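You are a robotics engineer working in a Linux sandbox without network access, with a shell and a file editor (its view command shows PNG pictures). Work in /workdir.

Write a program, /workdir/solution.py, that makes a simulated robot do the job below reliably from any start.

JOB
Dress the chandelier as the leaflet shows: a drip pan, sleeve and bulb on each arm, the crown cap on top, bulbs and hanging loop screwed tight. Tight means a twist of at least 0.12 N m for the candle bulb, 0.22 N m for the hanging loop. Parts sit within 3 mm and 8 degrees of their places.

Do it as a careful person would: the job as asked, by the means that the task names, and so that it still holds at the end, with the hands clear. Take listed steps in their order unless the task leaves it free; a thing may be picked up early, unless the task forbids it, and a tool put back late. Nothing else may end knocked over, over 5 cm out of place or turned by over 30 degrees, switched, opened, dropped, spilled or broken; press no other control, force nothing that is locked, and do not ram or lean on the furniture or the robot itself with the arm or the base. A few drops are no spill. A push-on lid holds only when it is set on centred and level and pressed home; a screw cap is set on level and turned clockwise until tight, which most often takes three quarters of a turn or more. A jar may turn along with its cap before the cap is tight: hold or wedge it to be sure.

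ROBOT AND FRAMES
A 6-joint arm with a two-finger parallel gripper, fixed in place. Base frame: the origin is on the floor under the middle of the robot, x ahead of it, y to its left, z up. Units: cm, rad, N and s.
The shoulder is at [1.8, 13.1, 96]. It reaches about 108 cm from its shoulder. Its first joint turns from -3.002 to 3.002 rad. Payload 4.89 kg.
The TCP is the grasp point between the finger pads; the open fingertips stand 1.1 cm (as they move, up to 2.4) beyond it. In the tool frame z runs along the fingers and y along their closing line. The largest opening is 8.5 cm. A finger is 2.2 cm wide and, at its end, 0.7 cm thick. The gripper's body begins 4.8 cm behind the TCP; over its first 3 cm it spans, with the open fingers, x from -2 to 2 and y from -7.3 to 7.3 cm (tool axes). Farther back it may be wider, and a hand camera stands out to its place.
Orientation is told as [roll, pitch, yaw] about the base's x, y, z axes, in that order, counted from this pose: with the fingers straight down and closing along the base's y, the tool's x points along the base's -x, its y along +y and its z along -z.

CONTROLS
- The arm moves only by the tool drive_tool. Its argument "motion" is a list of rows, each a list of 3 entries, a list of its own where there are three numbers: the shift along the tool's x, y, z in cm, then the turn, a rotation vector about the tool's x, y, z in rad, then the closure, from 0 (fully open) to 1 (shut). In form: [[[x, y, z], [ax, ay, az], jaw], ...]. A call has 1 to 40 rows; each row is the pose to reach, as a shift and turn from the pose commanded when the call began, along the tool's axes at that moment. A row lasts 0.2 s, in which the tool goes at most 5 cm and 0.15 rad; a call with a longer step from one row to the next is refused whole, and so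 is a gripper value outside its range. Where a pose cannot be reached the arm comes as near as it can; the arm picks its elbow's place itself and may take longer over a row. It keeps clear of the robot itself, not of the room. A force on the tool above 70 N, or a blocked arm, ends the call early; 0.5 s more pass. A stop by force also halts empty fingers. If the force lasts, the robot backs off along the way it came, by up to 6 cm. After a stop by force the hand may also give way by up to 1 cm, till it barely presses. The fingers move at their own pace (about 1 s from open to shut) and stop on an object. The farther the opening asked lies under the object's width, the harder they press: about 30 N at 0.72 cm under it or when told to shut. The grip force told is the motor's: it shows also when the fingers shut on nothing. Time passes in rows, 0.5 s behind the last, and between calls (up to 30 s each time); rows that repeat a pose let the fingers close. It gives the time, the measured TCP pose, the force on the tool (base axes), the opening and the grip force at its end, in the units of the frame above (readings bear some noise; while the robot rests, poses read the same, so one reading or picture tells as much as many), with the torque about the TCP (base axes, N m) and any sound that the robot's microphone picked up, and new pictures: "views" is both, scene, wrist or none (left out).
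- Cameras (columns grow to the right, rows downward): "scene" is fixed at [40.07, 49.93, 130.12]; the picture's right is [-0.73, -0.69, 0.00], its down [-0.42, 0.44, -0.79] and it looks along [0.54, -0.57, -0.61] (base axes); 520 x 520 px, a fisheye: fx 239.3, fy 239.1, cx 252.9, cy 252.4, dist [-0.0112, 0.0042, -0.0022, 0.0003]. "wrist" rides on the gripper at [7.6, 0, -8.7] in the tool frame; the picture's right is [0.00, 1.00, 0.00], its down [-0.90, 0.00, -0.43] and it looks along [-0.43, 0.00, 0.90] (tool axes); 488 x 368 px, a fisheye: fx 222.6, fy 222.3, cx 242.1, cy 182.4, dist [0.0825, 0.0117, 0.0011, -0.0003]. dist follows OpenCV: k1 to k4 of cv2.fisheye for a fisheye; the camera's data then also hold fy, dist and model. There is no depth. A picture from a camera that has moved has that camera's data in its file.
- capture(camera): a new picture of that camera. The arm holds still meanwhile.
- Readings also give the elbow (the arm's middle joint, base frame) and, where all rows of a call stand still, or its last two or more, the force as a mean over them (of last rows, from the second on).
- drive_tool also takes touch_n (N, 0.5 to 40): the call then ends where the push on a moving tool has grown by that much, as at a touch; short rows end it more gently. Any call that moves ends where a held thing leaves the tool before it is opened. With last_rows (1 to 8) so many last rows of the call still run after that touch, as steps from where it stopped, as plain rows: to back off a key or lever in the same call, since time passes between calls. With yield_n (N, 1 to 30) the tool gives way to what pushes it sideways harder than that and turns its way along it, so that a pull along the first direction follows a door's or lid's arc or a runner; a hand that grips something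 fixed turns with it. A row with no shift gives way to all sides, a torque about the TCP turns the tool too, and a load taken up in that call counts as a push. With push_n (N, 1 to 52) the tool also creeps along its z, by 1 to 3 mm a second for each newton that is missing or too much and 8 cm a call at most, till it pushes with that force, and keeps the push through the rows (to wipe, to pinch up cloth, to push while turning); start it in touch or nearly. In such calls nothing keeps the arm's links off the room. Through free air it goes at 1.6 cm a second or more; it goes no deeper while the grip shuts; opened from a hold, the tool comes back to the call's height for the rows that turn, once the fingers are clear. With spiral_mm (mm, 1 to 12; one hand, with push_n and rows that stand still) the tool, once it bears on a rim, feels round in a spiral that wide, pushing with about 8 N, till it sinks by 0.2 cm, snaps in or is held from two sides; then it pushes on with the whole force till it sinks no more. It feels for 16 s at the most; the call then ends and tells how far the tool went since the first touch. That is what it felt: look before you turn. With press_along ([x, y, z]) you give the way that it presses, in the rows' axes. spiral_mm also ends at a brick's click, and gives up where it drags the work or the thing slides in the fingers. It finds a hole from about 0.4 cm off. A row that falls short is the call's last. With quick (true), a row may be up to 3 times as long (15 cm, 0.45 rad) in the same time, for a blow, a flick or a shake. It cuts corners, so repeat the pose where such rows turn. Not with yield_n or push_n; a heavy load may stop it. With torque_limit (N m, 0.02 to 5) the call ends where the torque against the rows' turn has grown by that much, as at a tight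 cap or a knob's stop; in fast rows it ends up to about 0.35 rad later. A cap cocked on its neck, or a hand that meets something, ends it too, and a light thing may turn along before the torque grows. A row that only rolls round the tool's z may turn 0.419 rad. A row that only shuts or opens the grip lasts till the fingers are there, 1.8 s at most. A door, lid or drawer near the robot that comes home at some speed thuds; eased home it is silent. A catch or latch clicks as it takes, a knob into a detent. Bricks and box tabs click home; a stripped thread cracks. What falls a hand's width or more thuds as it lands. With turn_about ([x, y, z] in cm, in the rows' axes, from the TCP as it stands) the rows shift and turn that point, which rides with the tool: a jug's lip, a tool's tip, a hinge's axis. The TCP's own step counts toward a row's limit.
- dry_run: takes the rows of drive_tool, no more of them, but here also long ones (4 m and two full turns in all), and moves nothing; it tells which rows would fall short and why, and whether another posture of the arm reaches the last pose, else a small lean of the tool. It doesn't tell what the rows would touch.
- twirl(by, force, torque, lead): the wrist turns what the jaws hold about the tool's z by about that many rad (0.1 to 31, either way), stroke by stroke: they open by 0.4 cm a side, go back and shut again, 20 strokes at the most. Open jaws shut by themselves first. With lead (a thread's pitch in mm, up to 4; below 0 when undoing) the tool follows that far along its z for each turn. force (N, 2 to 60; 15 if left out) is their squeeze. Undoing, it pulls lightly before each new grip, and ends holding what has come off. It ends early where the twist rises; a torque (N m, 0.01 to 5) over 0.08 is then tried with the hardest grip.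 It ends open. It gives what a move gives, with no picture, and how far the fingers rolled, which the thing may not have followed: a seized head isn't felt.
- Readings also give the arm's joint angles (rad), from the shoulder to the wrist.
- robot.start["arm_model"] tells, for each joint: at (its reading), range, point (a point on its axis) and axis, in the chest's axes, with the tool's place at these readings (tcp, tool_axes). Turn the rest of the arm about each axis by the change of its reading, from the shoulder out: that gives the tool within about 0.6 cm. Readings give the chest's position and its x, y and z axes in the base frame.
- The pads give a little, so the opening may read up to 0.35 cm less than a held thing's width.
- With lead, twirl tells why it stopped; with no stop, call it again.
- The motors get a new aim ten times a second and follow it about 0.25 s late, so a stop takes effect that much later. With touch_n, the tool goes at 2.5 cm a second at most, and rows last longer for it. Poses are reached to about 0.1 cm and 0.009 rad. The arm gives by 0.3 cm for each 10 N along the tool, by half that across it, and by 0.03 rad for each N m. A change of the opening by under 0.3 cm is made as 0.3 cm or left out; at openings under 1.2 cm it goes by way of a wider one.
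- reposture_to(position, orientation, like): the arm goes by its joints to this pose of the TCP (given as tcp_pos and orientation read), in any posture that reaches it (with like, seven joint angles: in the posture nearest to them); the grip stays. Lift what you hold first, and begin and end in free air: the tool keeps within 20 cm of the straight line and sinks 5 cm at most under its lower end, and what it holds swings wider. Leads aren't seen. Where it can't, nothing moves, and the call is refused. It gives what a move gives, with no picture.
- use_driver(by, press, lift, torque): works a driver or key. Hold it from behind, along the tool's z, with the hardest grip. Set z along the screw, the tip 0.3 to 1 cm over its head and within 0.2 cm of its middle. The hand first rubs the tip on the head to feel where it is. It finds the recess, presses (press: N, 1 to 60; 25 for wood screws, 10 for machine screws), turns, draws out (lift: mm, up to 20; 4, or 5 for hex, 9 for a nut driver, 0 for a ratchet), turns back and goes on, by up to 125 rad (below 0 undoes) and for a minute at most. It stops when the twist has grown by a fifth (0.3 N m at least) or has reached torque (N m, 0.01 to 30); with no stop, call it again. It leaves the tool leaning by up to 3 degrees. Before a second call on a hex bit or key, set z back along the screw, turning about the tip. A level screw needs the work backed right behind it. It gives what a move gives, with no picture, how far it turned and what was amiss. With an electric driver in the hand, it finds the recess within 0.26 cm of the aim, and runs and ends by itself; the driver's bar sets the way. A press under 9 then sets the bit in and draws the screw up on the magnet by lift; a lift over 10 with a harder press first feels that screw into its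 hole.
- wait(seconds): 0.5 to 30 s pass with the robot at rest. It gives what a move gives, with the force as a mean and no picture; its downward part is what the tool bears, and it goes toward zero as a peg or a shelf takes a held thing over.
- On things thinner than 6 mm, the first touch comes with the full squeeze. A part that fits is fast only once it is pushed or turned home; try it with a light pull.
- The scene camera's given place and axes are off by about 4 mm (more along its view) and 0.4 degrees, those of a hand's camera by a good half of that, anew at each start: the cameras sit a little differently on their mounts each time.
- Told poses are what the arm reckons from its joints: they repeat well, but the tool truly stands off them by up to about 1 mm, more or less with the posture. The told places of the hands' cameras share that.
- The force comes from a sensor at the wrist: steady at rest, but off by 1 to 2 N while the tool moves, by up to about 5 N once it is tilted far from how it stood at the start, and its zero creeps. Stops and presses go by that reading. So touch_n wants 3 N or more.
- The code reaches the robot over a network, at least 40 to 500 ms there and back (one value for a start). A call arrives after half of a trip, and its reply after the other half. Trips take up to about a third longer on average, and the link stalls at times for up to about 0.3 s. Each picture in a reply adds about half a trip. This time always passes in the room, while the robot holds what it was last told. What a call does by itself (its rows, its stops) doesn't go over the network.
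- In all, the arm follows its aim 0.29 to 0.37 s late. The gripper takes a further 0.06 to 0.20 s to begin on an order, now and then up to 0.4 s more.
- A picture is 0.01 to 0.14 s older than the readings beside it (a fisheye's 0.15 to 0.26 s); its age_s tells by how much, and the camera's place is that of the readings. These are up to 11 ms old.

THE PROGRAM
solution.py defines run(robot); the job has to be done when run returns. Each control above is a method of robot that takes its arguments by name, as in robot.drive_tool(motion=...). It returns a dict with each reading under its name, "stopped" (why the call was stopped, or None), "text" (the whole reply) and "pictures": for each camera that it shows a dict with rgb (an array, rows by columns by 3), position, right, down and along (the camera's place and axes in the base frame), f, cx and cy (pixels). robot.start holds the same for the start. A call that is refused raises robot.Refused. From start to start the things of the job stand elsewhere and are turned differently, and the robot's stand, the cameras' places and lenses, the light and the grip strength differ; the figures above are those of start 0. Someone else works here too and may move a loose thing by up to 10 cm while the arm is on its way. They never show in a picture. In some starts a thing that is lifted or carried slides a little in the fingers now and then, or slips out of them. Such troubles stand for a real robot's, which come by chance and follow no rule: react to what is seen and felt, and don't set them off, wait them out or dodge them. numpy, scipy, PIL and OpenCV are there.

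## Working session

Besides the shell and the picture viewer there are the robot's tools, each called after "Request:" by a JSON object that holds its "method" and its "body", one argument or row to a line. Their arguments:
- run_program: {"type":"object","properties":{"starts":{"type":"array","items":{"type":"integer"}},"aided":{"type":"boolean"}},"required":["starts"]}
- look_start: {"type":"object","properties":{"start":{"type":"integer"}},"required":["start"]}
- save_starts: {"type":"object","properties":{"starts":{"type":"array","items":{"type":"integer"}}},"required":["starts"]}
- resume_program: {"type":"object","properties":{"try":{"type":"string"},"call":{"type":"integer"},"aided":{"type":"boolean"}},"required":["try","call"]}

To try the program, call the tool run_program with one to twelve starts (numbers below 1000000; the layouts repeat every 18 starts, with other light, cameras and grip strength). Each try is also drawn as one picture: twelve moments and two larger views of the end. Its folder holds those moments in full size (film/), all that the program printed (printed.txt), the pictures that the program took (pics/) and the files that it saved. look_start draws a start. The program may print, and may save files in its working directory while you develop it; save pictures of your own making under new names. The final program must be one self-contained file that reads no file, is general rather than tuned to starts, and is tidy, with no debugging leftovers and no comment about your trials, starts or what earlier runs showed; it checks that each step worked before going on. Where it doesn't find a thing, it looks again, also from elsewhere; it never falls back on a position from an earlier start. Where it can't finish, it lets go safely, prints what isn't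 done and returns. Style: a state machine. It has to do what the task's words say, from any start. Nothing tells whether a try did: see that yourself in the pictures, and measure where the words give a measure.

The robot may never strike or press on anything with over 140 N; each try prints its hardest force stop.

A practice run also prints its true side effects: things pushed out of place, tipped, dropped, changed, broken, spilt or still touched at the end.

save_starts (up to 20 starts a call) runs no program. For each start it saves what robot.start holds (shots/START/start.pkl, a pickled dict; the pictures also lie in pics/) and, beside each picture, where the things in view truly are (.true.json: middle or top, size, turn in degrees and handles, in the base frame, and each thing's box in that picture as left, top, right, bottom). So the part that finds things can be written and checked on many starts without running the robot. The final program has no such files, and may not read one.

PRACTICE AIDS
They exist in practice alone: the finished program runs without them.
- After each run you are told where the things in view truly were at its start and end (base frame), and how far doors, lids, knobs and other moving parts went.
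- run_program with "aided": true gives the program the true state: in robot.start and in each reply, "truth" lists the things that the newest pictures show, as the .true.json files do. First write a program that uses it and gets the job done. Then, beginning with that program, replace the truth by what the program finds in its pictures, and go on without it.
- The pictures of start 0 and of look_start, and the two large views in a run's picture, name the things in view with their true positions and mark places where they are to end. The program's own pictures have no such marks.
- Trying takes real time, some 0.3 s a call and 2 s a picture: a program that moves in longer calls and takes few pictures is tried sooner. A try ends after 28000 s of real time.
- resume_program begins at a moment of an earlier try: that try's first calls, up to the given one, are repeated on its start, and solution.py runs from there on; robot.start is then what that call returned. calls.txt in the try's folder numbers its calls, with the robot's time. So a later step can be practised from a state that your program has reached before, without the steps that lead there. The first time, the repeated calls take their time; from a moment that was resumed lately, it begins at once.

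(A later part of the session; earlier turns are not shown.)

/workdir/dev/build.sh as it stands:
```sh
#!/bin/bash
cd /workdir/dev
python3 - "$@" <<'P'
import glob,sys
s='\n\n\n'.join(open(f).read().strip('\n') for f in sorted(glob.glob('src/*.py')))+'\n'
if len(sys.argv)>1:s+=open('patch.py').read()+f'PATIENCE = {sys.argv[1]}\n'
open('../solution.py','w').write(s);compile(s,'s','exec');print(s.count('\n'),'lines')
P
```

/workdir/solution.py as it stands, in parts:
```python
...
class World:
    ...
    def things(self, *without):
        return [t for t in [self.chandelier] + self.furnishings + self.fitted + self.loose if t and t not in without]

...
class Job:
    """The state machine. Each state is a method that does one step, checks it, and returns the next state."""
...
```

View /tmp/a.png

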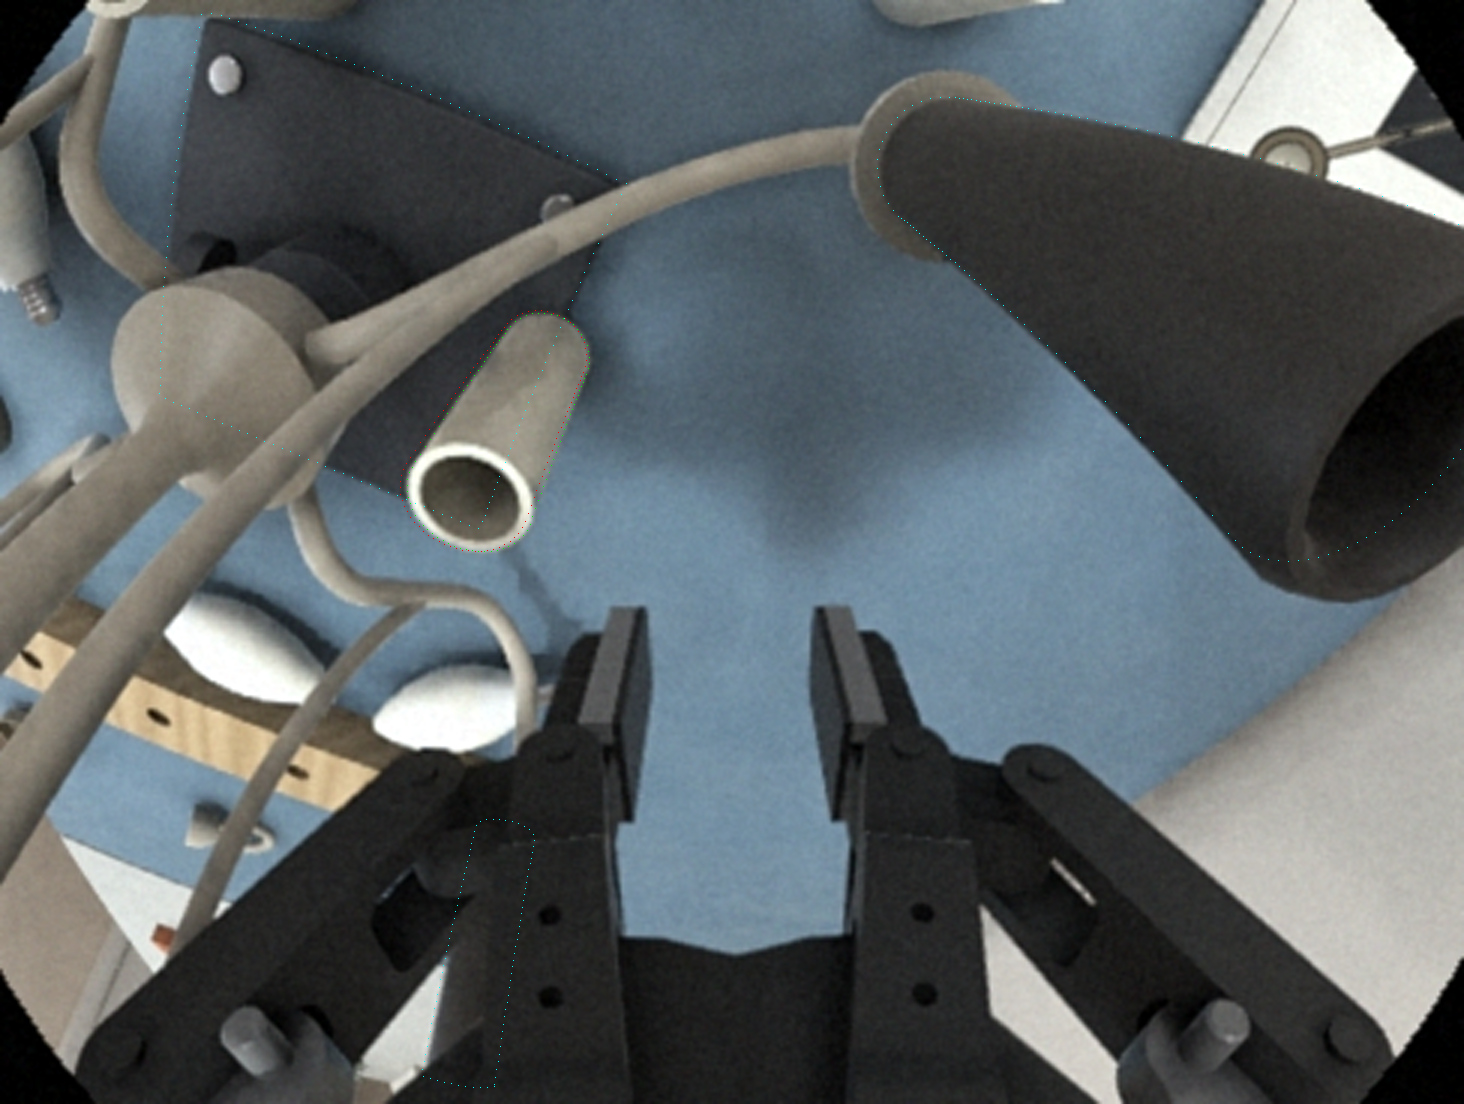

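```bash
cd /workdir/runs; grep -n -A28 "pick aside.*92\.[234].*-1[89]" 030_start86/log.txt 026_start50/log.txt 025_start32/log.txt | cut -c1-250 | head -120
```

```text
030_start86/log.txt:92:   pick aside=True cost 6.7 h 6.0 w 2.5 pitch -3 open 3.2 at [ 92.35 -19.12  78.37]
030_start86/log.txt-93-   #76 n3 [ 69.72 -22.93  83.5 ] e [ 0.01  0.07 -0.03] [0 0 0] F [ 0.1 -0.7  1.3] T [0.15 0.18 0.06] w 3.25 0.1 
030_start86/log.txt-94-   #77 n23 [ 69.64 -23.   105.5 ] e [-0.08 -0.07 -0.  ] [0 0 0] F [ 0.4 -0.4  1. ] T [0.09 0.2  0.05] w 3.25 0.0 
030_start86/log.txt-95-   #78 n39 [ 85.53 -26.23 103.65] e [-0.07 -0.08  0.04] [ 3 -3 -1] F [ 0.  -0.1  1.1] T [0.06 0.14 0.  ] w 3.25 0.0 
030_start86/log.txt-96-   #79 n39 [ 96.59 -23.13  97.59] e [-0.01 -0.11  0.08] [ 7 -1 -3] F [ 0.3 -0.3  0.5] T [0.04 0.11 0.02] w 3.25 0.0 
030_start86/log.txt-97-   #80 n27 [ 99.62 -18.17  91.93] e [-0.01 -0.09  0.1 ] [ 6 -5  2] F [0.5 0.  1.1] T [0.03 0.15 0.01] w 3.25 0.0 
030_start86/log.txt-98-   #81 n5 [ 97.94 -17.62  84.72] e [ 0.06 -0.04  0.08] [ 4 -2 -2] F [ 0.1 -0.5  0.4] T [0.11 0.05 0.02] w 3.25 0.0 
030_start86/log.txt-99-   near pic20 candle sleeve match 0.94 seen 1.00 at [ 92.4  -19.15  78.29] moved [ 0.05 -0.04 -0.08] [-0.1 -0.  -0. ] T[92.4, -19.0, 78.3] -27.0 0 d=[-0.    0.15  0.01]
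030_start86/log.txt-100-   #83 n28 touch_ [ 92.71 -19.7   82.07] e [-0.1  -0.03  0.01] [-4 -3  1] F [ 0.  -0.2  0. ] T [0.06 0.   0.03] w 3.25 0.1 
030_start86/log.txt-101-== grip call 83 clock 339.3 candle sleeve fitted 0 
030_start86/log.txt-102-   near pic21 candle sleeve match 0.91 seen 0.38 at [ 92.38 -19.14  78.27] moved [-0.02  0.01 -0.02] [-0.1 -0.1  0. ] T[92.4, -19.0, 78.3] -27.0 0 d=[0.02 0.14 0.03]
030_start86/log.txt-103-   #85 n2 touch_ [ 92.79 -19.6   82.07] e [0.01 0.05 0.03] [-2 -1  1] F [ 0.1 -0.2  0.2] T [0.05 0.02 0.02] w 3.25 0.1 
030_start86/log.txt-104-   #86 n3 [ 92.81 -19.62  82.11] e [0.03 0.03 0.07] [3 5 1] F [ 0.  -0.2  2.2] T [ 0.06 -0.02  0.01] w 2.39 17.6 
030_start86/log.txt-105-   #87 n19 touch_ [ 98.81 -18.02  85.98] e [ 0.04 -0.01 -0.01] [3 5 2] F [-0.3  0.2 -0.1] T [-0.02  0.    0.  ] w 2.39 17.3 
030_start86/log.txt-106-== carry call 87 clock 349.1 candle sleeve fitted 0 
030_start86/log.txt-107-   #88 n6 [ 98.99 -21.46  95.19] e [ 0.01 -0.01  0.03] [-5 -1 -3] F [1.  0.4 0.2] T [-0.02  0.19  0.  ] w 2.39 17.6 
030_start86/log.txt-108-   #89 n39 [ 87.5    7.7  105.65] e [ 0.05  0.07 -0.04] [ 0 -7 -1] F [ 0.6 -0.8  0.3] T [0.15 0.1  0.01] w 2.39 17.9 
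030_start86/log.txt-109-   #90 n25 [ 72.92  21.31 109.37] e [ 0.03  0.11 -0.11] [ 3 -4  0] F [ 0.5 -0.2  0.1] T [0.04 0.1  0.  ] w 2.39 17.3 
030_start86/log.txt-110-   #91 n18 [72.94 21.27 87.37] e [ 0.05  0.07 -0.11] [ 1 -5  0] F [0.2 0.2 0.2] T [0.01 0.08 0.05] w 2.39 17.8 
030_start86/log.txt-111-== set_down call 91 clock 371.4 candle sleeve fitted 0 
030_start86/log.txt-112-   #92 n14 touch_ [73.   21.23 82.38] e [ 0.11  0.03 -0.1 ] [ 1 -5  0] F [ 0.  -0.1  0.1] T [0.05 0.01 0.02] w 2.39 16.9 
030_start86/log.txt-113-   #93 n14 touch_ [73.07 21.25 81.28] e [0.18 0.05 0.1 ] [ 1 -5  0] F [-0.1  0.   4.7] T [0.03 0.07 0.02] w 2.39 17.4 
030_start86/log.txt-114-   #94 n3 [73.07 21.25 81.28] e [0.18 0.05 0.1 ] [ 3 -4  0] F [-0.2 -0.2  0.3] T [0.03 0.   0.01] w 4.11 0.0 
030_start86/log.txt-115-   #95 n12 touch_ [72.83 21.13 86.11] e [ 0.12  0.07 -0.07] [ 1 -5  0] F [ 0.1  0.3 -0.2] T [0.   0.05 0.01] w 4.11 0.1 
030_start86/log.txt-116-   near pic22 candle sleeve match 0.89 seen 1.00 at [73.84 21.74 77.63] moved [ 0.25  0.11 -0.  ] [-0.  0. -0.] T[73.8, 21.8, 77.5] -112.0 0 d=[-0.04  0.06 -0.13]
030_start86/log.txt-117-== choose call 96 clock 385.3 candle sleeve fitted 0 
030_start86/log.txt-118-== approach call 96 clock 385.3 drip pan fitted 0 
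030_start86/log.txt-119-   pick aside=False cost 0.6 h 1.3 w 5.55 pitch 0 open 7.3 at [76.47 14.45 74.96]
030_start86/log.txt-120-   #97 n3 [72.83 21.13 86.09] e [ 0.12  0.07 -0.09] [ 3 -4  0] F [ 0.2 -0.3 -0.3] T [0.08 0.05 0.01] w 7.33 0.0 
--
026_start50/log.txt:131:   pick aside=True cost 7.0 h 6.0 w 2.5 pitch -2 open 3.2 at [ 92.4  -18.99  78.42]
026_start50/log.txt-132-   #119 n3 [86.2  20.61 83.56] e [ 0.08 -0.01 -0.17] [-5  4 -1] F [ 0.2  0.2 -0.9] T [0.   0.09 0.  ] w 3.16 0.1 
026_start50/log.txt-133-   #120 n35 [100.21 -17.72  99.76] e [-0.13 -0.08  0.05] [ 3 -1 -4] F [ 0.1  0.  -1.3] T [-0.04 -0.01 -0.03] w 3.16 0.0 
026_start50/log.txt-134-   #121 n7 [ 98.22 -19.13  86.01] e [-0.1  -0.02 -0.01] [-2 -6 -2] F [ 1.  -0.5 -1.1] T [ 0.05  0.12 -0.02] w 3.16 0.1 
026_start50/log.txt-135-   near pic32 candle sleeve match 0.94 seen 1.00 at [ 92.47 -19.06  78.28] moved [ 0.06 -0.1  -0.14] [-0.4  0.1  0. ] T[92.4, -19.0, 78.3] -27.0 0 d=[-0.07  0.06  0.02]
026_start50/log.txt-136-   #123 n24 touch_ [ 93.   -19.71  82.51] e [ 0.02 -0.01  0.03] [-1  1 -3] F [ 0.4 -0.2 -0.1] T [ 0.04  0.07 -0.01] w 3.16 0.0 
026_start50/log.txt-137-== grip call 123 clock 429.7 candle sleeve fitted 0 
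026_start50/log.txt-138-   near pic33 candle sleeve match 0.43 seen 0.70 at [ 92.75 -19.03  78.28] moved [0.27 0.03 0.  ] [ 0.   0.1 -0. ] T[92.7, -19.0, 78.3] -27.0 5 d=[-0.05  0.03  0.02]
026_start50/log.txt-139-   #125 n3 [ 92.98 -19.7   82.52] e [-0.   -0.    0.04] [ 1  2 -3] F [ 0.6 -0.5 -0.4] T [ 0.07  0.1  -0.01] w 2.43 16.4 
026_start50/log.txt-140-   #126 n17 touch_ [ 98.56 -17.61  86.35] e [ 0.07 -0.02  0.01] [ 5  4 -1] F [ 0.4  0.1 -1.8] T [-0.03  0.03 -0.04] w 2.43 16.6 
026_start50/log.txt-141-== carry call 126 clock 436.5 candle sleeve fitted 0 
026_start50/log.txt-142-   #127 n39 [ 82.19  -7.85 113.22] e [-0.09  0.01  0.  ] [ 0 -2  1] F [ 0.6 -0.3 -0.9] T [ 0.05  0.09 -0.03] w 2.43 16.5 
026_start50/log.txt-143-   #128 n14 [ 73.94  -4.48 119.8 ] e [-0.06 -0.02 -0.09] [ 0 -1  1] F [ 1.5  0.4 -0.9] T [-0.05  0.21 -0.02] w 2.43 16.4 
026_start50/log.txt-144-   #129 n26 [73.96 -4.49 87.82] e [-0.04 -0.03 -0.07] [ 0 -1  1] F [ 0.5 -0.2 -0.4] T [ 0.03  0.08 -0.01] w 2.43 16.6 
026_start50/log.txt-145-== set_down call 129 clock 454.8 candle sleeve fitted 0 
026_start50/log.txt-146-   #130 n14 touch_ [73.99 -4.51 82.79] e [-0.01 -0.05 -0.1 ] [-2  0  1] F [ 0.2 -0.6 -0.7] T [0.1  0.03 0.  ] w 2.43 16.4 
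026_start50/log.txt-147-   #131 n14 touch_ [74.02 -4.51 81.69] e [ 0.02 -0.05  0.1 ] [-2  0  1] F [-0.5 -0.2  3. ] T [0.03 0.06 0.  ] w 2.43 16.4 
026_start50/log.txt-148-   #132 n3 [74.02 -4.51 81.48] e [ 0.02 -0.05 -0.11] [-2  0  1] F [ 0.4  0.3 -0.5] T [-0.04  0.07  0.  ] w 4.16 0.0 
026_start50/log.txt-149-   #133 n12 touch_ [74.02 -4.3  86.5 ] e [-0.    0.01 -0.08] [-2  0  1] F [ 0.7 -0.1 -1. ] T [ 0.01  0.11 -0.03] w 4.16 0.0 
026_start50/log.txt-150-   near pic34 candle sleeve match 0.88 seen 1.00 at [73.85 -5.6  77.63] moved [ 0.02 -0.31 -0.  ] [0. 0. 0.] T[73.8, -5.6, 77.5] 110.0 0 d=[-0.05  0.   -0.13]
026_start50/log.txt-151-== choose call 134 clock 466.7 candle sleeve fitted 0 
026_start50/log.txt-152-== approach call 134 clock 466.7 drip pan fitted 0 
026_start50/log.txt-153-   pick aside=False cost 0.6 h 1.3 w 5.55 pitch 0 open 7.3 at [ 68.48 -57.4   74.96]
026_start50/log.txt-154-   #135 n3 [74.02 -4.31 86.49] e [-0.    0.   -0.09] [-2  0  1] F [ 0.9 -0.3 -0.9] T [ 0.05  0.13 -0.02] w 7.37 0.1 
026_start50/log.txt-155-   #136 n7 [73.99 -4.27 93.49] e [-0.03  0.04 -0.  ] [0 1 0] F [-0.1 -0.6 -1.4] T [ 0.08  0.   -0.01] w 7.37 0.1 
026_start50/log.txt-156-   #137 n39 [ 63.27 -50.93  95.6 ] e [-0.05 -0.04 -0.09] [-1 -5  1] F [ 0.5  0.2 -0.8] T [-0.02  0.1  -0.02] w 7.37 0.1 
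026_start50/log.txt-157-   #138 n2 [ 62.53 -51.99  95.7 ] e [-0.06 -0.   -0.03] [ 0 -4 -1] F [ 0.4  0.  -0.7] T [ 0.    0.08 -0.01] w 7.37 0.1 
026_start50/log.txt-158-   #139 n18 [ 68.43 -57.38  81.61] e [-0.05  0.02 -0.12] [ 0 -4 -1] F [ 0.   0.  -0.9] T [ 0.    0.01 -0.01] w 7.37 0.0 
026_start50/log.txt-159-   near pic35 drip pan match 0.85 seen 1.00 at [ 68.52 -57.28  74.8 ] moved [0.03 0.12 0.  ] [ 0. -0. -0.] T[68.4, -57.4, 74.8] -167.0 0 d=[-0.12 -0.12 -0.  ]
--
025_start32/log.txt:87:   pick aside=True cost 8.6 h 6.0 w 2.5 pitch -2 open 3.6 at [ 92.33 -18.96  78.37]
025_start32/log.txt-88-   #70 n3 [ 79.03 -60.07  83.57] e [-0.08 -0.04  0.11] [-2 -5 -4] F [ 0.8 -0.6 -0.7] T [ 0.04  0.04 -0.03] w 3.6 0.1 
025_start32/log.txt-89-!! MISHAP approach Mishap('no way leads to the candle sleeve')
025_start32/log.txt-90-== recover call 70 clock 247.3 candle sleeve fitted 0 
025_start32/log.txt-91-== survey call 70 clock 247.3 candle sleeve fitted 0 
025_start32/log.txt-92-   #71 n3 [ 79.03 -60.07  83.57] e [0. 0. 0.] [0 0 0] F [ 0.7 -0.6 -0.6] T [ 0.04  0.04 -0.03] w 8.49 0.0 
025_start32/log.txt-93-   #72 n39 [ 64.69 -52.48 105.7 ] e [0.08 0.07 0.08] [-4  4  1] F [0.2 0.2 0.2] T [-0.02  0.04 -0.01] w 8.49 0.1 
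025_start32/log.txt-94-   #73 n6 [ 61.81 -50.16 109.06] e [0.08 0.04 0.06] [-5  0  0] F [ 0.3  0.6 -0.4] T [-0.06  0.03 -0.01] w 8.49 0.0 
025_start32/log.txt-95-   #75 n9 [ 72.19 -35.19 109.07] e [-0.02  0.04  0.07] [ 3  5 -5] F [-0.5 -0.3  0. ] T [ 0.05 -0.09 -0.03] w 8.49 0.0 
025_start32/log.txt-96-   #77 n9 [ 78.7  -18.11 109.  ] e [-0.06  0.05  0.  ] [-2  0  1] F [-0.1  0.4 -0.4] T [-0.04 -0.02  0.  ] w 8.49 0.0 
025_start32/log.txt-97-   #79 n9 [ 80.88  -0.06 109.04] e [-0.11 -0.04  0.04] [ 0 -4  4] F [0.  0.1 0.1] T [-0.02 -0.01 -0.02] w 8.49 0.1 
025_start32/log.txt-98-   #81 n9 [ 78.8   18.15 109.1 ] e [0.04 0.03 0.1 ] [ 2  0 -3] F [-0.2 -0.8 -0.2] T [ 0.14 -0.04 -0.03] w 8.49 0.0 
025_start32/log.txt-99-   #83 n9 [ 72.12  35.13 109.01] e [-0.09 -0.06  0.01] [-4  3  1] F [ 0.6  0.1 -0.4] T [ 0.    0.08 -0.03] w 8.49 0.1 
025_start32/log.txt-100-   #85 n39 [ 63.89   7.43 110.3 ] e [ 0.08  0.01 -0.12] [10 -1  2] F [ 0.   0.6 -0.4] T [-0.07  0.01 -0.01] w 8.49 0.1 
025_start32/log.txt-101-   #86 n16 [ 57.05  -0.05 108.85] e [ 0.06 -0.03 -0.15] [0 0 5] F [-0.5  0.8  0.4] T [-0.09 -0.09 -0.02] w 8.49 0.0 
025_start32/log.txt-102-   seat [-0.02 -0.25  0.48] [ 2.46  0.38 -1.5 ] chandelier [ 86.48 -19.9   74.  ] loose 14 pics 24 awkward [('candle sleeve', array([ 92.36, -18.93,  78.38]))]
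025_start32/log.txt-103-   cpu 9
025_start32/log.txt-104-== choose call 87 clock 285.3 candle sleeve fitted 0 
025_start32/log.txt-105-   cpu 8
025_start32/log.txt-106-== approach call 87 clock 285.3 candle sleeve fitted 0 
025_start32/log.txt:107:   pick aside=True cost 10.4 h 6.0 w 2.5 pitch -5 open 3.2 at [ 92.36 -18.93  78.38]
025_start32/log.txt-108-   #88 n3 [ 57.05  -0.04 108.85] e [ 0.06 -0.02 -0.15] [0 0 5] F [-0.6  0.6  0.9] T [-0.07 -0.11 -0.01] w 3.24 0.0 
025_start32/log.txt-109-!! MISHAP approach Mishap('no way leads to the candle sleeve')
025_start32/log.txt-110-== recover call 88 clock 305.0 candle sleeve fitted 0 
025_start32/log.txt-111-== survey call 88 clock 305.0 candle sleeve fitted 0 
025_start32/log.txt-112-   #89 n3 [ 57.05  -0.04 108.85] e [0. 0. 0.] [0 0 0] F [-0.6  0.5  0.6] T [-0.06 -0.11 -0.01] w 8.52 0.0 
025_start32/log.txt-113-   #90 n2 [ 57.06  -0.04 108.97] e [ 0.07 -0.02 -0.03] [ 0 -1 -3] F [ 0.   0.4 -0.4] T [-0.02  0.01 -0.02] w 8.52 0.0 
025_start32/log.txt-114-   #92 n40 [ 80.96   0.02 108.97] e [-0.03  0.04 -0.03] [ 7 -1 -3] F [-0.9  0.3  0.2] T [-0.03 -0.13 -0.03] w 8.52 0.1 
025_start32/log.txt-115-   #94 n9 [ 78.71  18.07 109.01] e [-0.05 -0.05  0.01] [-6  3 -1] F [ 0.  -0.3  0.3] T [ 0.08 -0.02 -0.02] w 8.52 0.1 
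025_start32/log.txt-116-   #96 n9 [ 72.15  35.19 108.98] e [-0.06 -0.   -0.02] [ 1 -3  3] F [-0.7 -0.3  0.4] T [ 0.04 -0.11 -0.02] w 8.52 0.1 
025_start32/log.txt-117-   #98 n24 [ 78.83 -18.23 108.96] e [ 0.07 -0.07 -0.04] [4 3 3] F [-0.3  0.2  0.3] T [-0.01 -0.04 -0.02] w 8.52 0.0 
025_start32/log.txt-118-   #100 n9 [ 72.14 -35.13 108.98] e [-0.07  0.1  -0.02] [0 1 0] F [-1.   0.6 -0.6] T [-0.07 -0.13 -0.03] w 8.52 0.0 
025_start32/log.txt-119-   #102 n9 [ 61.7  -50.22 109.03] e [-0.03 -0.02  0.03] [-1 -1  4] F [-0.3  0.5 -0.2] T [-0.05 -0.04 -0.02] w 8.52 0.1 
025_start32/log.txt-120-   seat [-0.02 -0.25  0.48] [ 2.46  0.38 -1.5 ] chandelier [ 86.48 -19.9   74.  ] loose 14 pics 31 awkward [('candle sleeve', array([ 92.33, -18.93,  78.41]))]
025_start32/log.txt-121-   cpu 8
025_start32/log.txt-122-== choose call 103 clock 333.1 candle sleeve fitted 0 
025_start32/log.txt-123-   cpu 7
025_start32/log.txt-124-== approach call 103 clock 333.1 candle sleeve fitted 0 
025_start32/log.txt:125:   pick aside=True cost 12.0 h 6.0 w 2.5 pitch -5 open 3.2 at [ 92.33 -18.93  78.41]
025_start32/log.txt-126-   #104 n3 [ 61.71 -50.2  109.03] e [-0.02  0.    0.03] [-1 -1  0] F [-0.6  0.1  0.3] T [ 0.01 -0.09 -0.03] w 3.15 0.0 
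025_start32/log.txt-127-!! MISHAP approach Mishap('no way leads to the candle sleeve')
025_start32/log.txt-128-== recover call 104 clock 352.0 candle sleeve fitted 0 
025_start32/log.txt-129-== survey call 104 clock 352.0 candle sleeve fitted 0 
025_start32/log.txt-130-   #105 n3 [ 61.71 -50.2  109.03] e [0. 0. 0.] [0 0 0] F [-0.4  0.1  0.1] T [-0.01 -0.07 -0.04] w 8.49 0.1 
025_start32/log.txt-131-   #106 n2 [ 61.71 -50.2  109.03] e [-0.02  0.    0.03] [-1 -1  0] F [-0.3  0.1  0.1] T [ 0.   -0.04 -0.03] w 8.49 0.0 
025_start32/log.txt-132-   #108 n9 [ 72.24 -35.3  108.95] e [ 0.03 -0.07 -0.05] [-1  2 -2] F [ 0.7  0.  -0.6] T [ 0.    0.11 -0.01] w 8.49 0.1 
025_start32/log.txt-133-   #110 n9 [ 78.78 -18.14 109.08] e [0.02 0.02 0.08] [2 0 0] F [-1.2 -0.3 -0.1] T [ 0.07 -0.18 -0.01] w 8.49 0.1 
025_start32/log.txt-134-   #112 n9 [ 80.99   0.03 108.95] e [-0.    0.05 -0.05] [-5  1  0] F [-0.2 -1.   0. ] T [ 0.16 -0.04 -0.04] w 8.52 0.0 
025_start32/log.txt-135-   #114 n9 [ 78.76  18.09 109.  ] e [-0.   -0.03 -0.  ] [ 0 -6  4] F [ 0.2 -0.3 -0.3] T [ 0.05  0.02 -0.04] w 8.49 0.0 
025_start32/log.txt-136-   #116 n9 [ 72.27  35.21 109.12] e [0.06 0.02 0.12] [ 6  4 -4] F [ 0.2 -0.2 -0.3] T [ 0.07  0.03 -0.01] w 8.49 0.0 
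025_start32/log.txt-137-   #118 n39 [ 63.85   7.44 110.52] e [-0.03  0.    0.06] [-3 -7  4] F [ 0.1 -0.5 -0.2] T [ 0.08  0.03 -0.04] w 8.49 0.2 
025_start32/log.txt-138-   #119 n16 [ 56.98  -0.01 109.05] e [-0.01  0.01  0.05] [ 0 -2 -2] F [ 0.2 -0.3  0. ] T [ 0.06  0.03 -0.03] w 8.52 0.1 
025_start32/log.txt-139-   seat [-0.02 -0.25  0.48] [ 2.46  0.38 -1.5 ] chandelier [ 86.48 -19.9   74.  ] loose 14 pics 38 awkward [('candle sleeve', array([ 92.37, -18.93,  78.42]))]
025_start32/log.txt-140-   cpu 8
025_start32/log.txt-141-== choose call 120 clock 380.8 candle sleeve fitted 0 
025_start32/log.txt-142-   cpu 7
025_start32/log.txt-143-== approach call 120 clock 380.8 candle sleeve fitted 0 
025_start32/log.txt:144:   pick aside=True cost 14.6 h 6.0 w 2.5 pitch -1 open 3.6 at [ 92.37 -18.93  78.42]
025_start32/log.txt-145-   #121 n3 [ 56.99  -0.01 109.03] e [0.   0.01 0.03] [ 0 -2 -2] F [ 0.2 -0.6  0.1] T [ 0.1   0.03 -0.03] w 3.57 0.0 
025_start32/log.txt-146-!! MISHAP approach Mishap('no way leads to the candle sleeve')
```

```bash
cd /workdir/dev; ./build.sh 1; cat >> ../solution.py <<'E'
_ch = Job.choose
def choose(self):
    if len(self.world.fitted) >= 1 or not self.awkward and _S['call'] > 40: return None
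    r = _ch(self)
    if self.pick: pickle.dump(dict(pick=[tuple(self.pick.pose), self.pick.opening, [tuple(p) for p in self.pick.empty], [tuple(p) for p in self.pick.laden]], things=[(t.shape.name, tuple(t.pose)) for t in self.world.things()], table=(tuple(self.world.table), self.world.half), start={k: v for k, v in self.robot.start.items() if k != 'pictures'}), open(f"pick{_S['call']}.pkl", 'wb'))
    return r
Job.choose = choose
E
```

```text
1849 lines
```

Request:
{"method": "run_program", "body": {
  "starts": [122,14,32,50],
  "aided": true
}}

```text
start 122: the program ran to its end; ended at 301 s after 83 calls; force stops 0; side effects: none; picture: runs/038_start122/film.png
truly, at the start (base frame, cm): drip pan middle [76.5, 14.6, 74.8], turned -111.0 degrees; candle sleeve middle [78.1, 3.0, 78.7], turned -136.0 degrees; drip pan middle [90.6, 20.7, 74.8], turned 123.0 degrees; candle sleeve middle [96.0, -6.0, 77.5], turned -53.0 degrees; drip pan middle [85.0, -5.9, 74.8], turned 176.0 degrees; candle sleeve middle [92.4, -19.0, 78.3], turned -27.0 degrees; drip pan middle [68.4, -57.4, 74.8], turned -167.0 degrees; candle sleeve middle [83.0, -12.1, 77.5], turned 7.0 degrees; crown cap middle [70.0, -31.1, 74.7], turned -44.0 degrees; candle bulb middle [84.2, -36.1, 75.7], turned 79.0 degrees; candle bulb middle [94.2, -34.5, 75.7], turned -43.0 degrees; candle bulb middle [76.5, -26.1, 75.7], turned 138.0 degrees; candle bulb middle [77.7, -15.6, 75.7], turned 130.0 degrees; hanging loop middle [85.9, -54.8, 75.0], turned 78.0 degrees
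truly, at the end (base frame, cm): candle sleeve middle [78.1, 3.0, 78.7], turned -136.0 degrees; candle sleeve middle [96.0, -6.0, 77.5], turned -53.0 degrees; drip pan middle [85.0, -5.9, 74.8], turned 176.0 degrees; candle sleeve middle [97.1, -18.3, 75.1], turned -91.0 degrees; drip pan middle [68.4, -57.4, 74.8], turned -167.0 degrees; candle sleeve middle [83.0, -12.1, 77.5], turned 7.0 degrees; crown cap middle [70.0, -31.1, 74.7], turned -44.0 degrees; candle bulb middle [84.2, -36.1, 75.7], turned 79.0 degrees; candle bulb middle [94.2, -34.5, 75.7], turned -43.0 degrees; candle bulb middle [73.6, -23.3, 75.7], turned 39.0 degrees; candle bulb middle [82.1, -59.2, 75.7], turned -179.0 degrees; peg board middle [79.0, 3.8, 75.3], turned -83.0 degrees; bulb block middle [84.0, -43.5, 75.3], turned -90.0 degrees; chandelier leaflet middle [111.9, 15.2, 87.3], turned -85.0 degrees
approach: the fingers touched something on the way to the candle sleeve
Not done: a drip pan is not on.
Not done: a drip pan is not on.
Not done: a drip pan is not on.
Not done: a drip pan is not on.
Not done: a candle sleeve is not on.
Not done: a candle sleeve is not on.
Not done: a candle sleeve is not on.
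Not done: a candle sleeve is not on.
Not done: a candle bulb is not on.
Not done: a candle bulb is not on.
Not done: a candle bulb is not on.
Not done: a candle bulb is not on.
Not done: a crown cap is not on.
Not done: a hanging loop is not on.

start 14: the program ran to its end; ended at 570 s after 145 calls; force stops 0; side effects: none; picture: runs/038_start14/film.png
truly, at the start (base frame, cm): drip pan middle [76.5, 14.6, 74.8], turned -111.0 degrees; candle sleeve middle [78.1, 3.0, 78.7], turned -136.0 degrees; drip pan middle [90.6, 20.7, 74.8], turned 123.0 degrees; candle sleeve middle [96.0, -6.0, 77.5], turned -53.0 degrees; drip pan middle [85.0, -5.9, 74.8], turned 176.0 degrees; candle sleeve middle [92.4, -19.0, 78.3], turned -27.0 degrees; drip pan middle [68.4, -57.4, 74.8], turned -167.0 degrees; candle sleeve middle [83.0, -12.1, 77.5], turned 7.0 degrees; crown cap middle [70.0, -31.1, 74.7], turned -44.0 degrees; candle bulb middle [84.2, -36.1, 75.7], turned 79.0 degrees; candle bulb middle [94.2, -34.5, 75.7], turned -43.0 degrees; candle bulb middle [76.5, -26.1, 75.7], turned 138.0 degrees; candle bulb middle [77.7, -15.6, 75.7], turned 130.0 degrees; hanging loop middle [85.9, -54.8, 75.0], turned 78.0 degrees
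truly, at the end (base frame, cm): drip pan middle [76.5, 14.6, 74.8], turned -111.0 degrees; candle sleeve middle [78.1, 3.0, 78.7], turned -136.0 degrees; drip pan middle [90.6, 20.7, 74.8], turned 123.0 degrees; candle sleeve middle [96.0, -6.0, 77.5], turned -53.0 degrees; drip pan middle [85.0, -5.9, 74.8], turned 176.0 degrees; candle sleeve middle [76.8, -17.0, 77.5], turned -90.0 degrees; drip pan middle [68.4, -57.4, 74.8], turned -167.0 degrees; candle sleeve middle [83.0, -12.1, 77.5], turned 7.0 degrees; crown cap middle [70.0, -31.1, 74.7], turned -44.0 degrees; candle bulb middle [84.2, -36.1, 75.7], turned 79.0 degrees; candle bulb middle [94.2, -34.5, 75.7], turned -43.0 degrees; candle bulb middle [73.8, -23.2, 75.7], turned 37.0 degrees; candle bulb middle [74.4, -5.8, 75.7], turned -61.0 degrees; hanging loop middle [73.8, 27.8, 75.0], turned 98.0 degrees; peg board middle [79.0, 3.8, 75.3], turned -83.0 degrees; bulb block middle [84.0, -43.5, 75.3], turned -90.0 degrees
Not done: a drip pan is not on.
Not done: a drip pan is not on.
Not done: a drip pan is not on.
Not done: a drip pan is not on.
Not done: a candle sleeve is not on.
Not done: a candle sleeve is not on.
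Not done: a candle sleeve is not on.
Not done: a candle sleeve is not on.
Not done: a candle bulb is not on.
Not done: a candle bulb is not on.
Not done: a candle bulb is not on.
Not done: a candle bulb is not on.
Not done: a crown cap is not on.
Not done: a hanging loop is not on.

start 32: the program ran to its end; ended at 313 s after 89 calls; force stops 0; side effects: none; picture: runs/038_start32/film.png
truly, at the start (base frame, cm): drip pan middle [76.5, 14.6, 74.8], turned -111.0 degrees; candle sleeve middle [78.1, 3.0, 78.7], turned -136.0 degrees; drip pan middle [90.6, 20.7, 74.8], turned 123.0 degrees; candle sleeve middle [96.0, -6.0, 77.5], turned -53.0 degrees; drip pan middle [85.0, -5.9, 74.8], turned 176.0 degrees; candle sleeve middle [92.4, -19.0, 78.3], turned -27.0 degrees; drip pan middle [68.4, -57.4, 74.8], turned -167.0 degrees; candle sleeve middle [83.0, -12.1, 77.5], turned 7.0 degrees; crown cap middle [70.0, -31.1, 74.7], turned -44.0 degrees; candle bulb middle [84.2, -36.1, 75.7], turned 79.0 degrees; candle bulb middle [94.2, -34.5, 75.7], turned -43.0 degrees; candle bulb middle [76.5, -26.1, 75.7], turned 138.0 degrees; candle bulb middle [77.7, -15.6, 75.7], turned 130.0 degrees; hanging loop middle [85.9, -54.8, 75.0], turned 78.0 degrees
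truly, at the end (base frame, cm): drip pan middle [76.5, 14.6, 74.8], turned -111.0 degrees; candle sleeve middle [78.1, 3.0, 78.7], turned -136.0 degrees; drip pan middle [90.6, 20.7, 74.8], turned 123.0 degrees; candle sleeve middle [96.0, -6.0, 77.5], turned -53.0 degrees; drip pan middle [85.0, -5.9, 74.8], turned 176.0 degrees; candle sleeve middle [74.0, -5.2, 77.5], turned 110.0 degrees; drip pan middle [68.4, -57.4, 74.8], turned -167.0 degrees; candle sleeve middle [83.0, -12.1, 77.5], turned 7.0 degrees; crown cap middle [70.0, -31.1, 74.7], turned -44.0 degrees; candle bulb middle [84.2, -36.1, 75.7], turned 79.0 degrees; candle bulb middle [94.2, -34.5, 75.7], turned -43.0 degrees; candle bulb middle [74.0, -23.2, 75.7], turned 97.0 degrees; candle bulb middle [82.7, -58.9, 75.7], turned -160.0 degrees; hanging loop middle [74.0, 27.8, 75.0], turned 99.0 degrees; peg board middle [79.0, 3.8, 75.3], turned -83.0 degrees; chandelier leaflet middle [111.9, 15.2, 87.3], turned -85.0 degrees
Not done: a drip pan is not on.
Not done: a drip pan is not on.
Not done: a drip pan is not on.
Not done: a drip pan is not on.
Not done: a candle sleeve is not on.
Not done: a candle sleeve is not on.
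Not done: a candle sleeve is not on.
Not done: a candle sleeve is not on.
Not done: a candle bulb is not on.
Not done: a candle bulb is not on.
Not done: a candle bulb is not on.
Not done: a candle bulb is not on.
Not done: a crown cap is not on.
Not done: a hanging loop is not on.

start 50: the program ran to its end; ended at 468 s after 125 calls; force stops 0; side effects: none; picture: runs/038_start50/film.png
truly, at the start (base frame, cm): drip pan middle [76.5, 14.6, 74.8], turned -111.0 degrees; candle sleeve middle [78.1, 3.0, 78.7], turned -136.0 degrees; drip pan middle [90.6, 20.7, 74.8], turned 123.0 degrees; candle sleeve middle [96.0, -6.0, 77.5], turned -53.0 degrees; drip pan middle [85.0, -5.9, 74.8], turned 176.0 degrees; candle sleeve middle [92.4, -19.0, 78.3], turned -27.0 degrees; drip pan middle [68.4, -57.4, 74.8], turned -167.0 degrees; candle sleeve middle [83.0, -12.1, 77.5], turned 7.0 degrees; crown cap middle [70.0, -31.1, 74.7], turned -44.0 degrees; candle bulb middle [84.2, -36.1, 75.7], turned 79.0 degrees; candle bulb middle [94.2, -34.5, 75.7], turned -43.0 degrees; candle bulb middle [76.5, -26.1, 75.7], turned 138.0 degrees; candle bulb middle [77.7, -15.6, 75.7], turned 130.0 degrees; hanging loop middle [85.9, -54.8, 75.0], turned 78.0 degrees
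truly, at the end (base frame, cm): drip pan middle [76.5, 14.6, 74.8], turned -111.0 degrees; candle sleeve middle [78.1, 3.0, 78.7], turned -136.0 degrees; drip pan middle [90.6, 20.7, 74.8], turned 123.0 degrees; candle sleeve middle [96.0, -6.0, 77.5], turned -53.0 degrees; drip pan middle [85.0, -5.9, 74.8], turned 176.0 degrees; candle sleeve middle [73.8, -5.6, 77.5], turned 111.0 degrees; drip pan middle [68.4, -57.4, 74.8], turned -167.0 degrees; candle sleeve middle [83.0, -12.1, 77.5], turned 7.0 degrees; crown cap middle [70.0, -31.1, 74.7], turned -44.0 degrees; candle bulb middle [84.2, -36.1, 75.7], turned 79.0 degrees; candle bulb middle [94.2, -34.5, 75.7], turned -43.0 degrees; candle bulb middle [73.9, -23.2, 75.7], turned 40.0 degrees; candle bulb middle [83.2, -58.8, 75.7], turned 3.0 degrees; hanging loop middle [73.7, 27.8, 75.0], turned 99.0 degrees; peg board middle [79.0, 3.8, 75.3], turned -83.0 degrees; bulb block middle [84.0, -43.5, 75.3], turned -90.0 degrees
Not done: a drip pan is not on.
Not done: a drip pan is not on.
Not done: a drip pan is not on.
Not done: a drip pan is not on.
Not done: a candle sleeve is not on.
Not done: a candle sleeve is not on.
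Not done: a candle sleeve is not on.
Not done: a candle sleeve is not on.
Not done: a candle bulb is not on.
Not done: a candle bulb is not on.
Not done: a candle bulb is not on.
Not done: a candle bulb is not on.
Not done: a crown cap is not on.
Not done: a hanging loop is not on.
```

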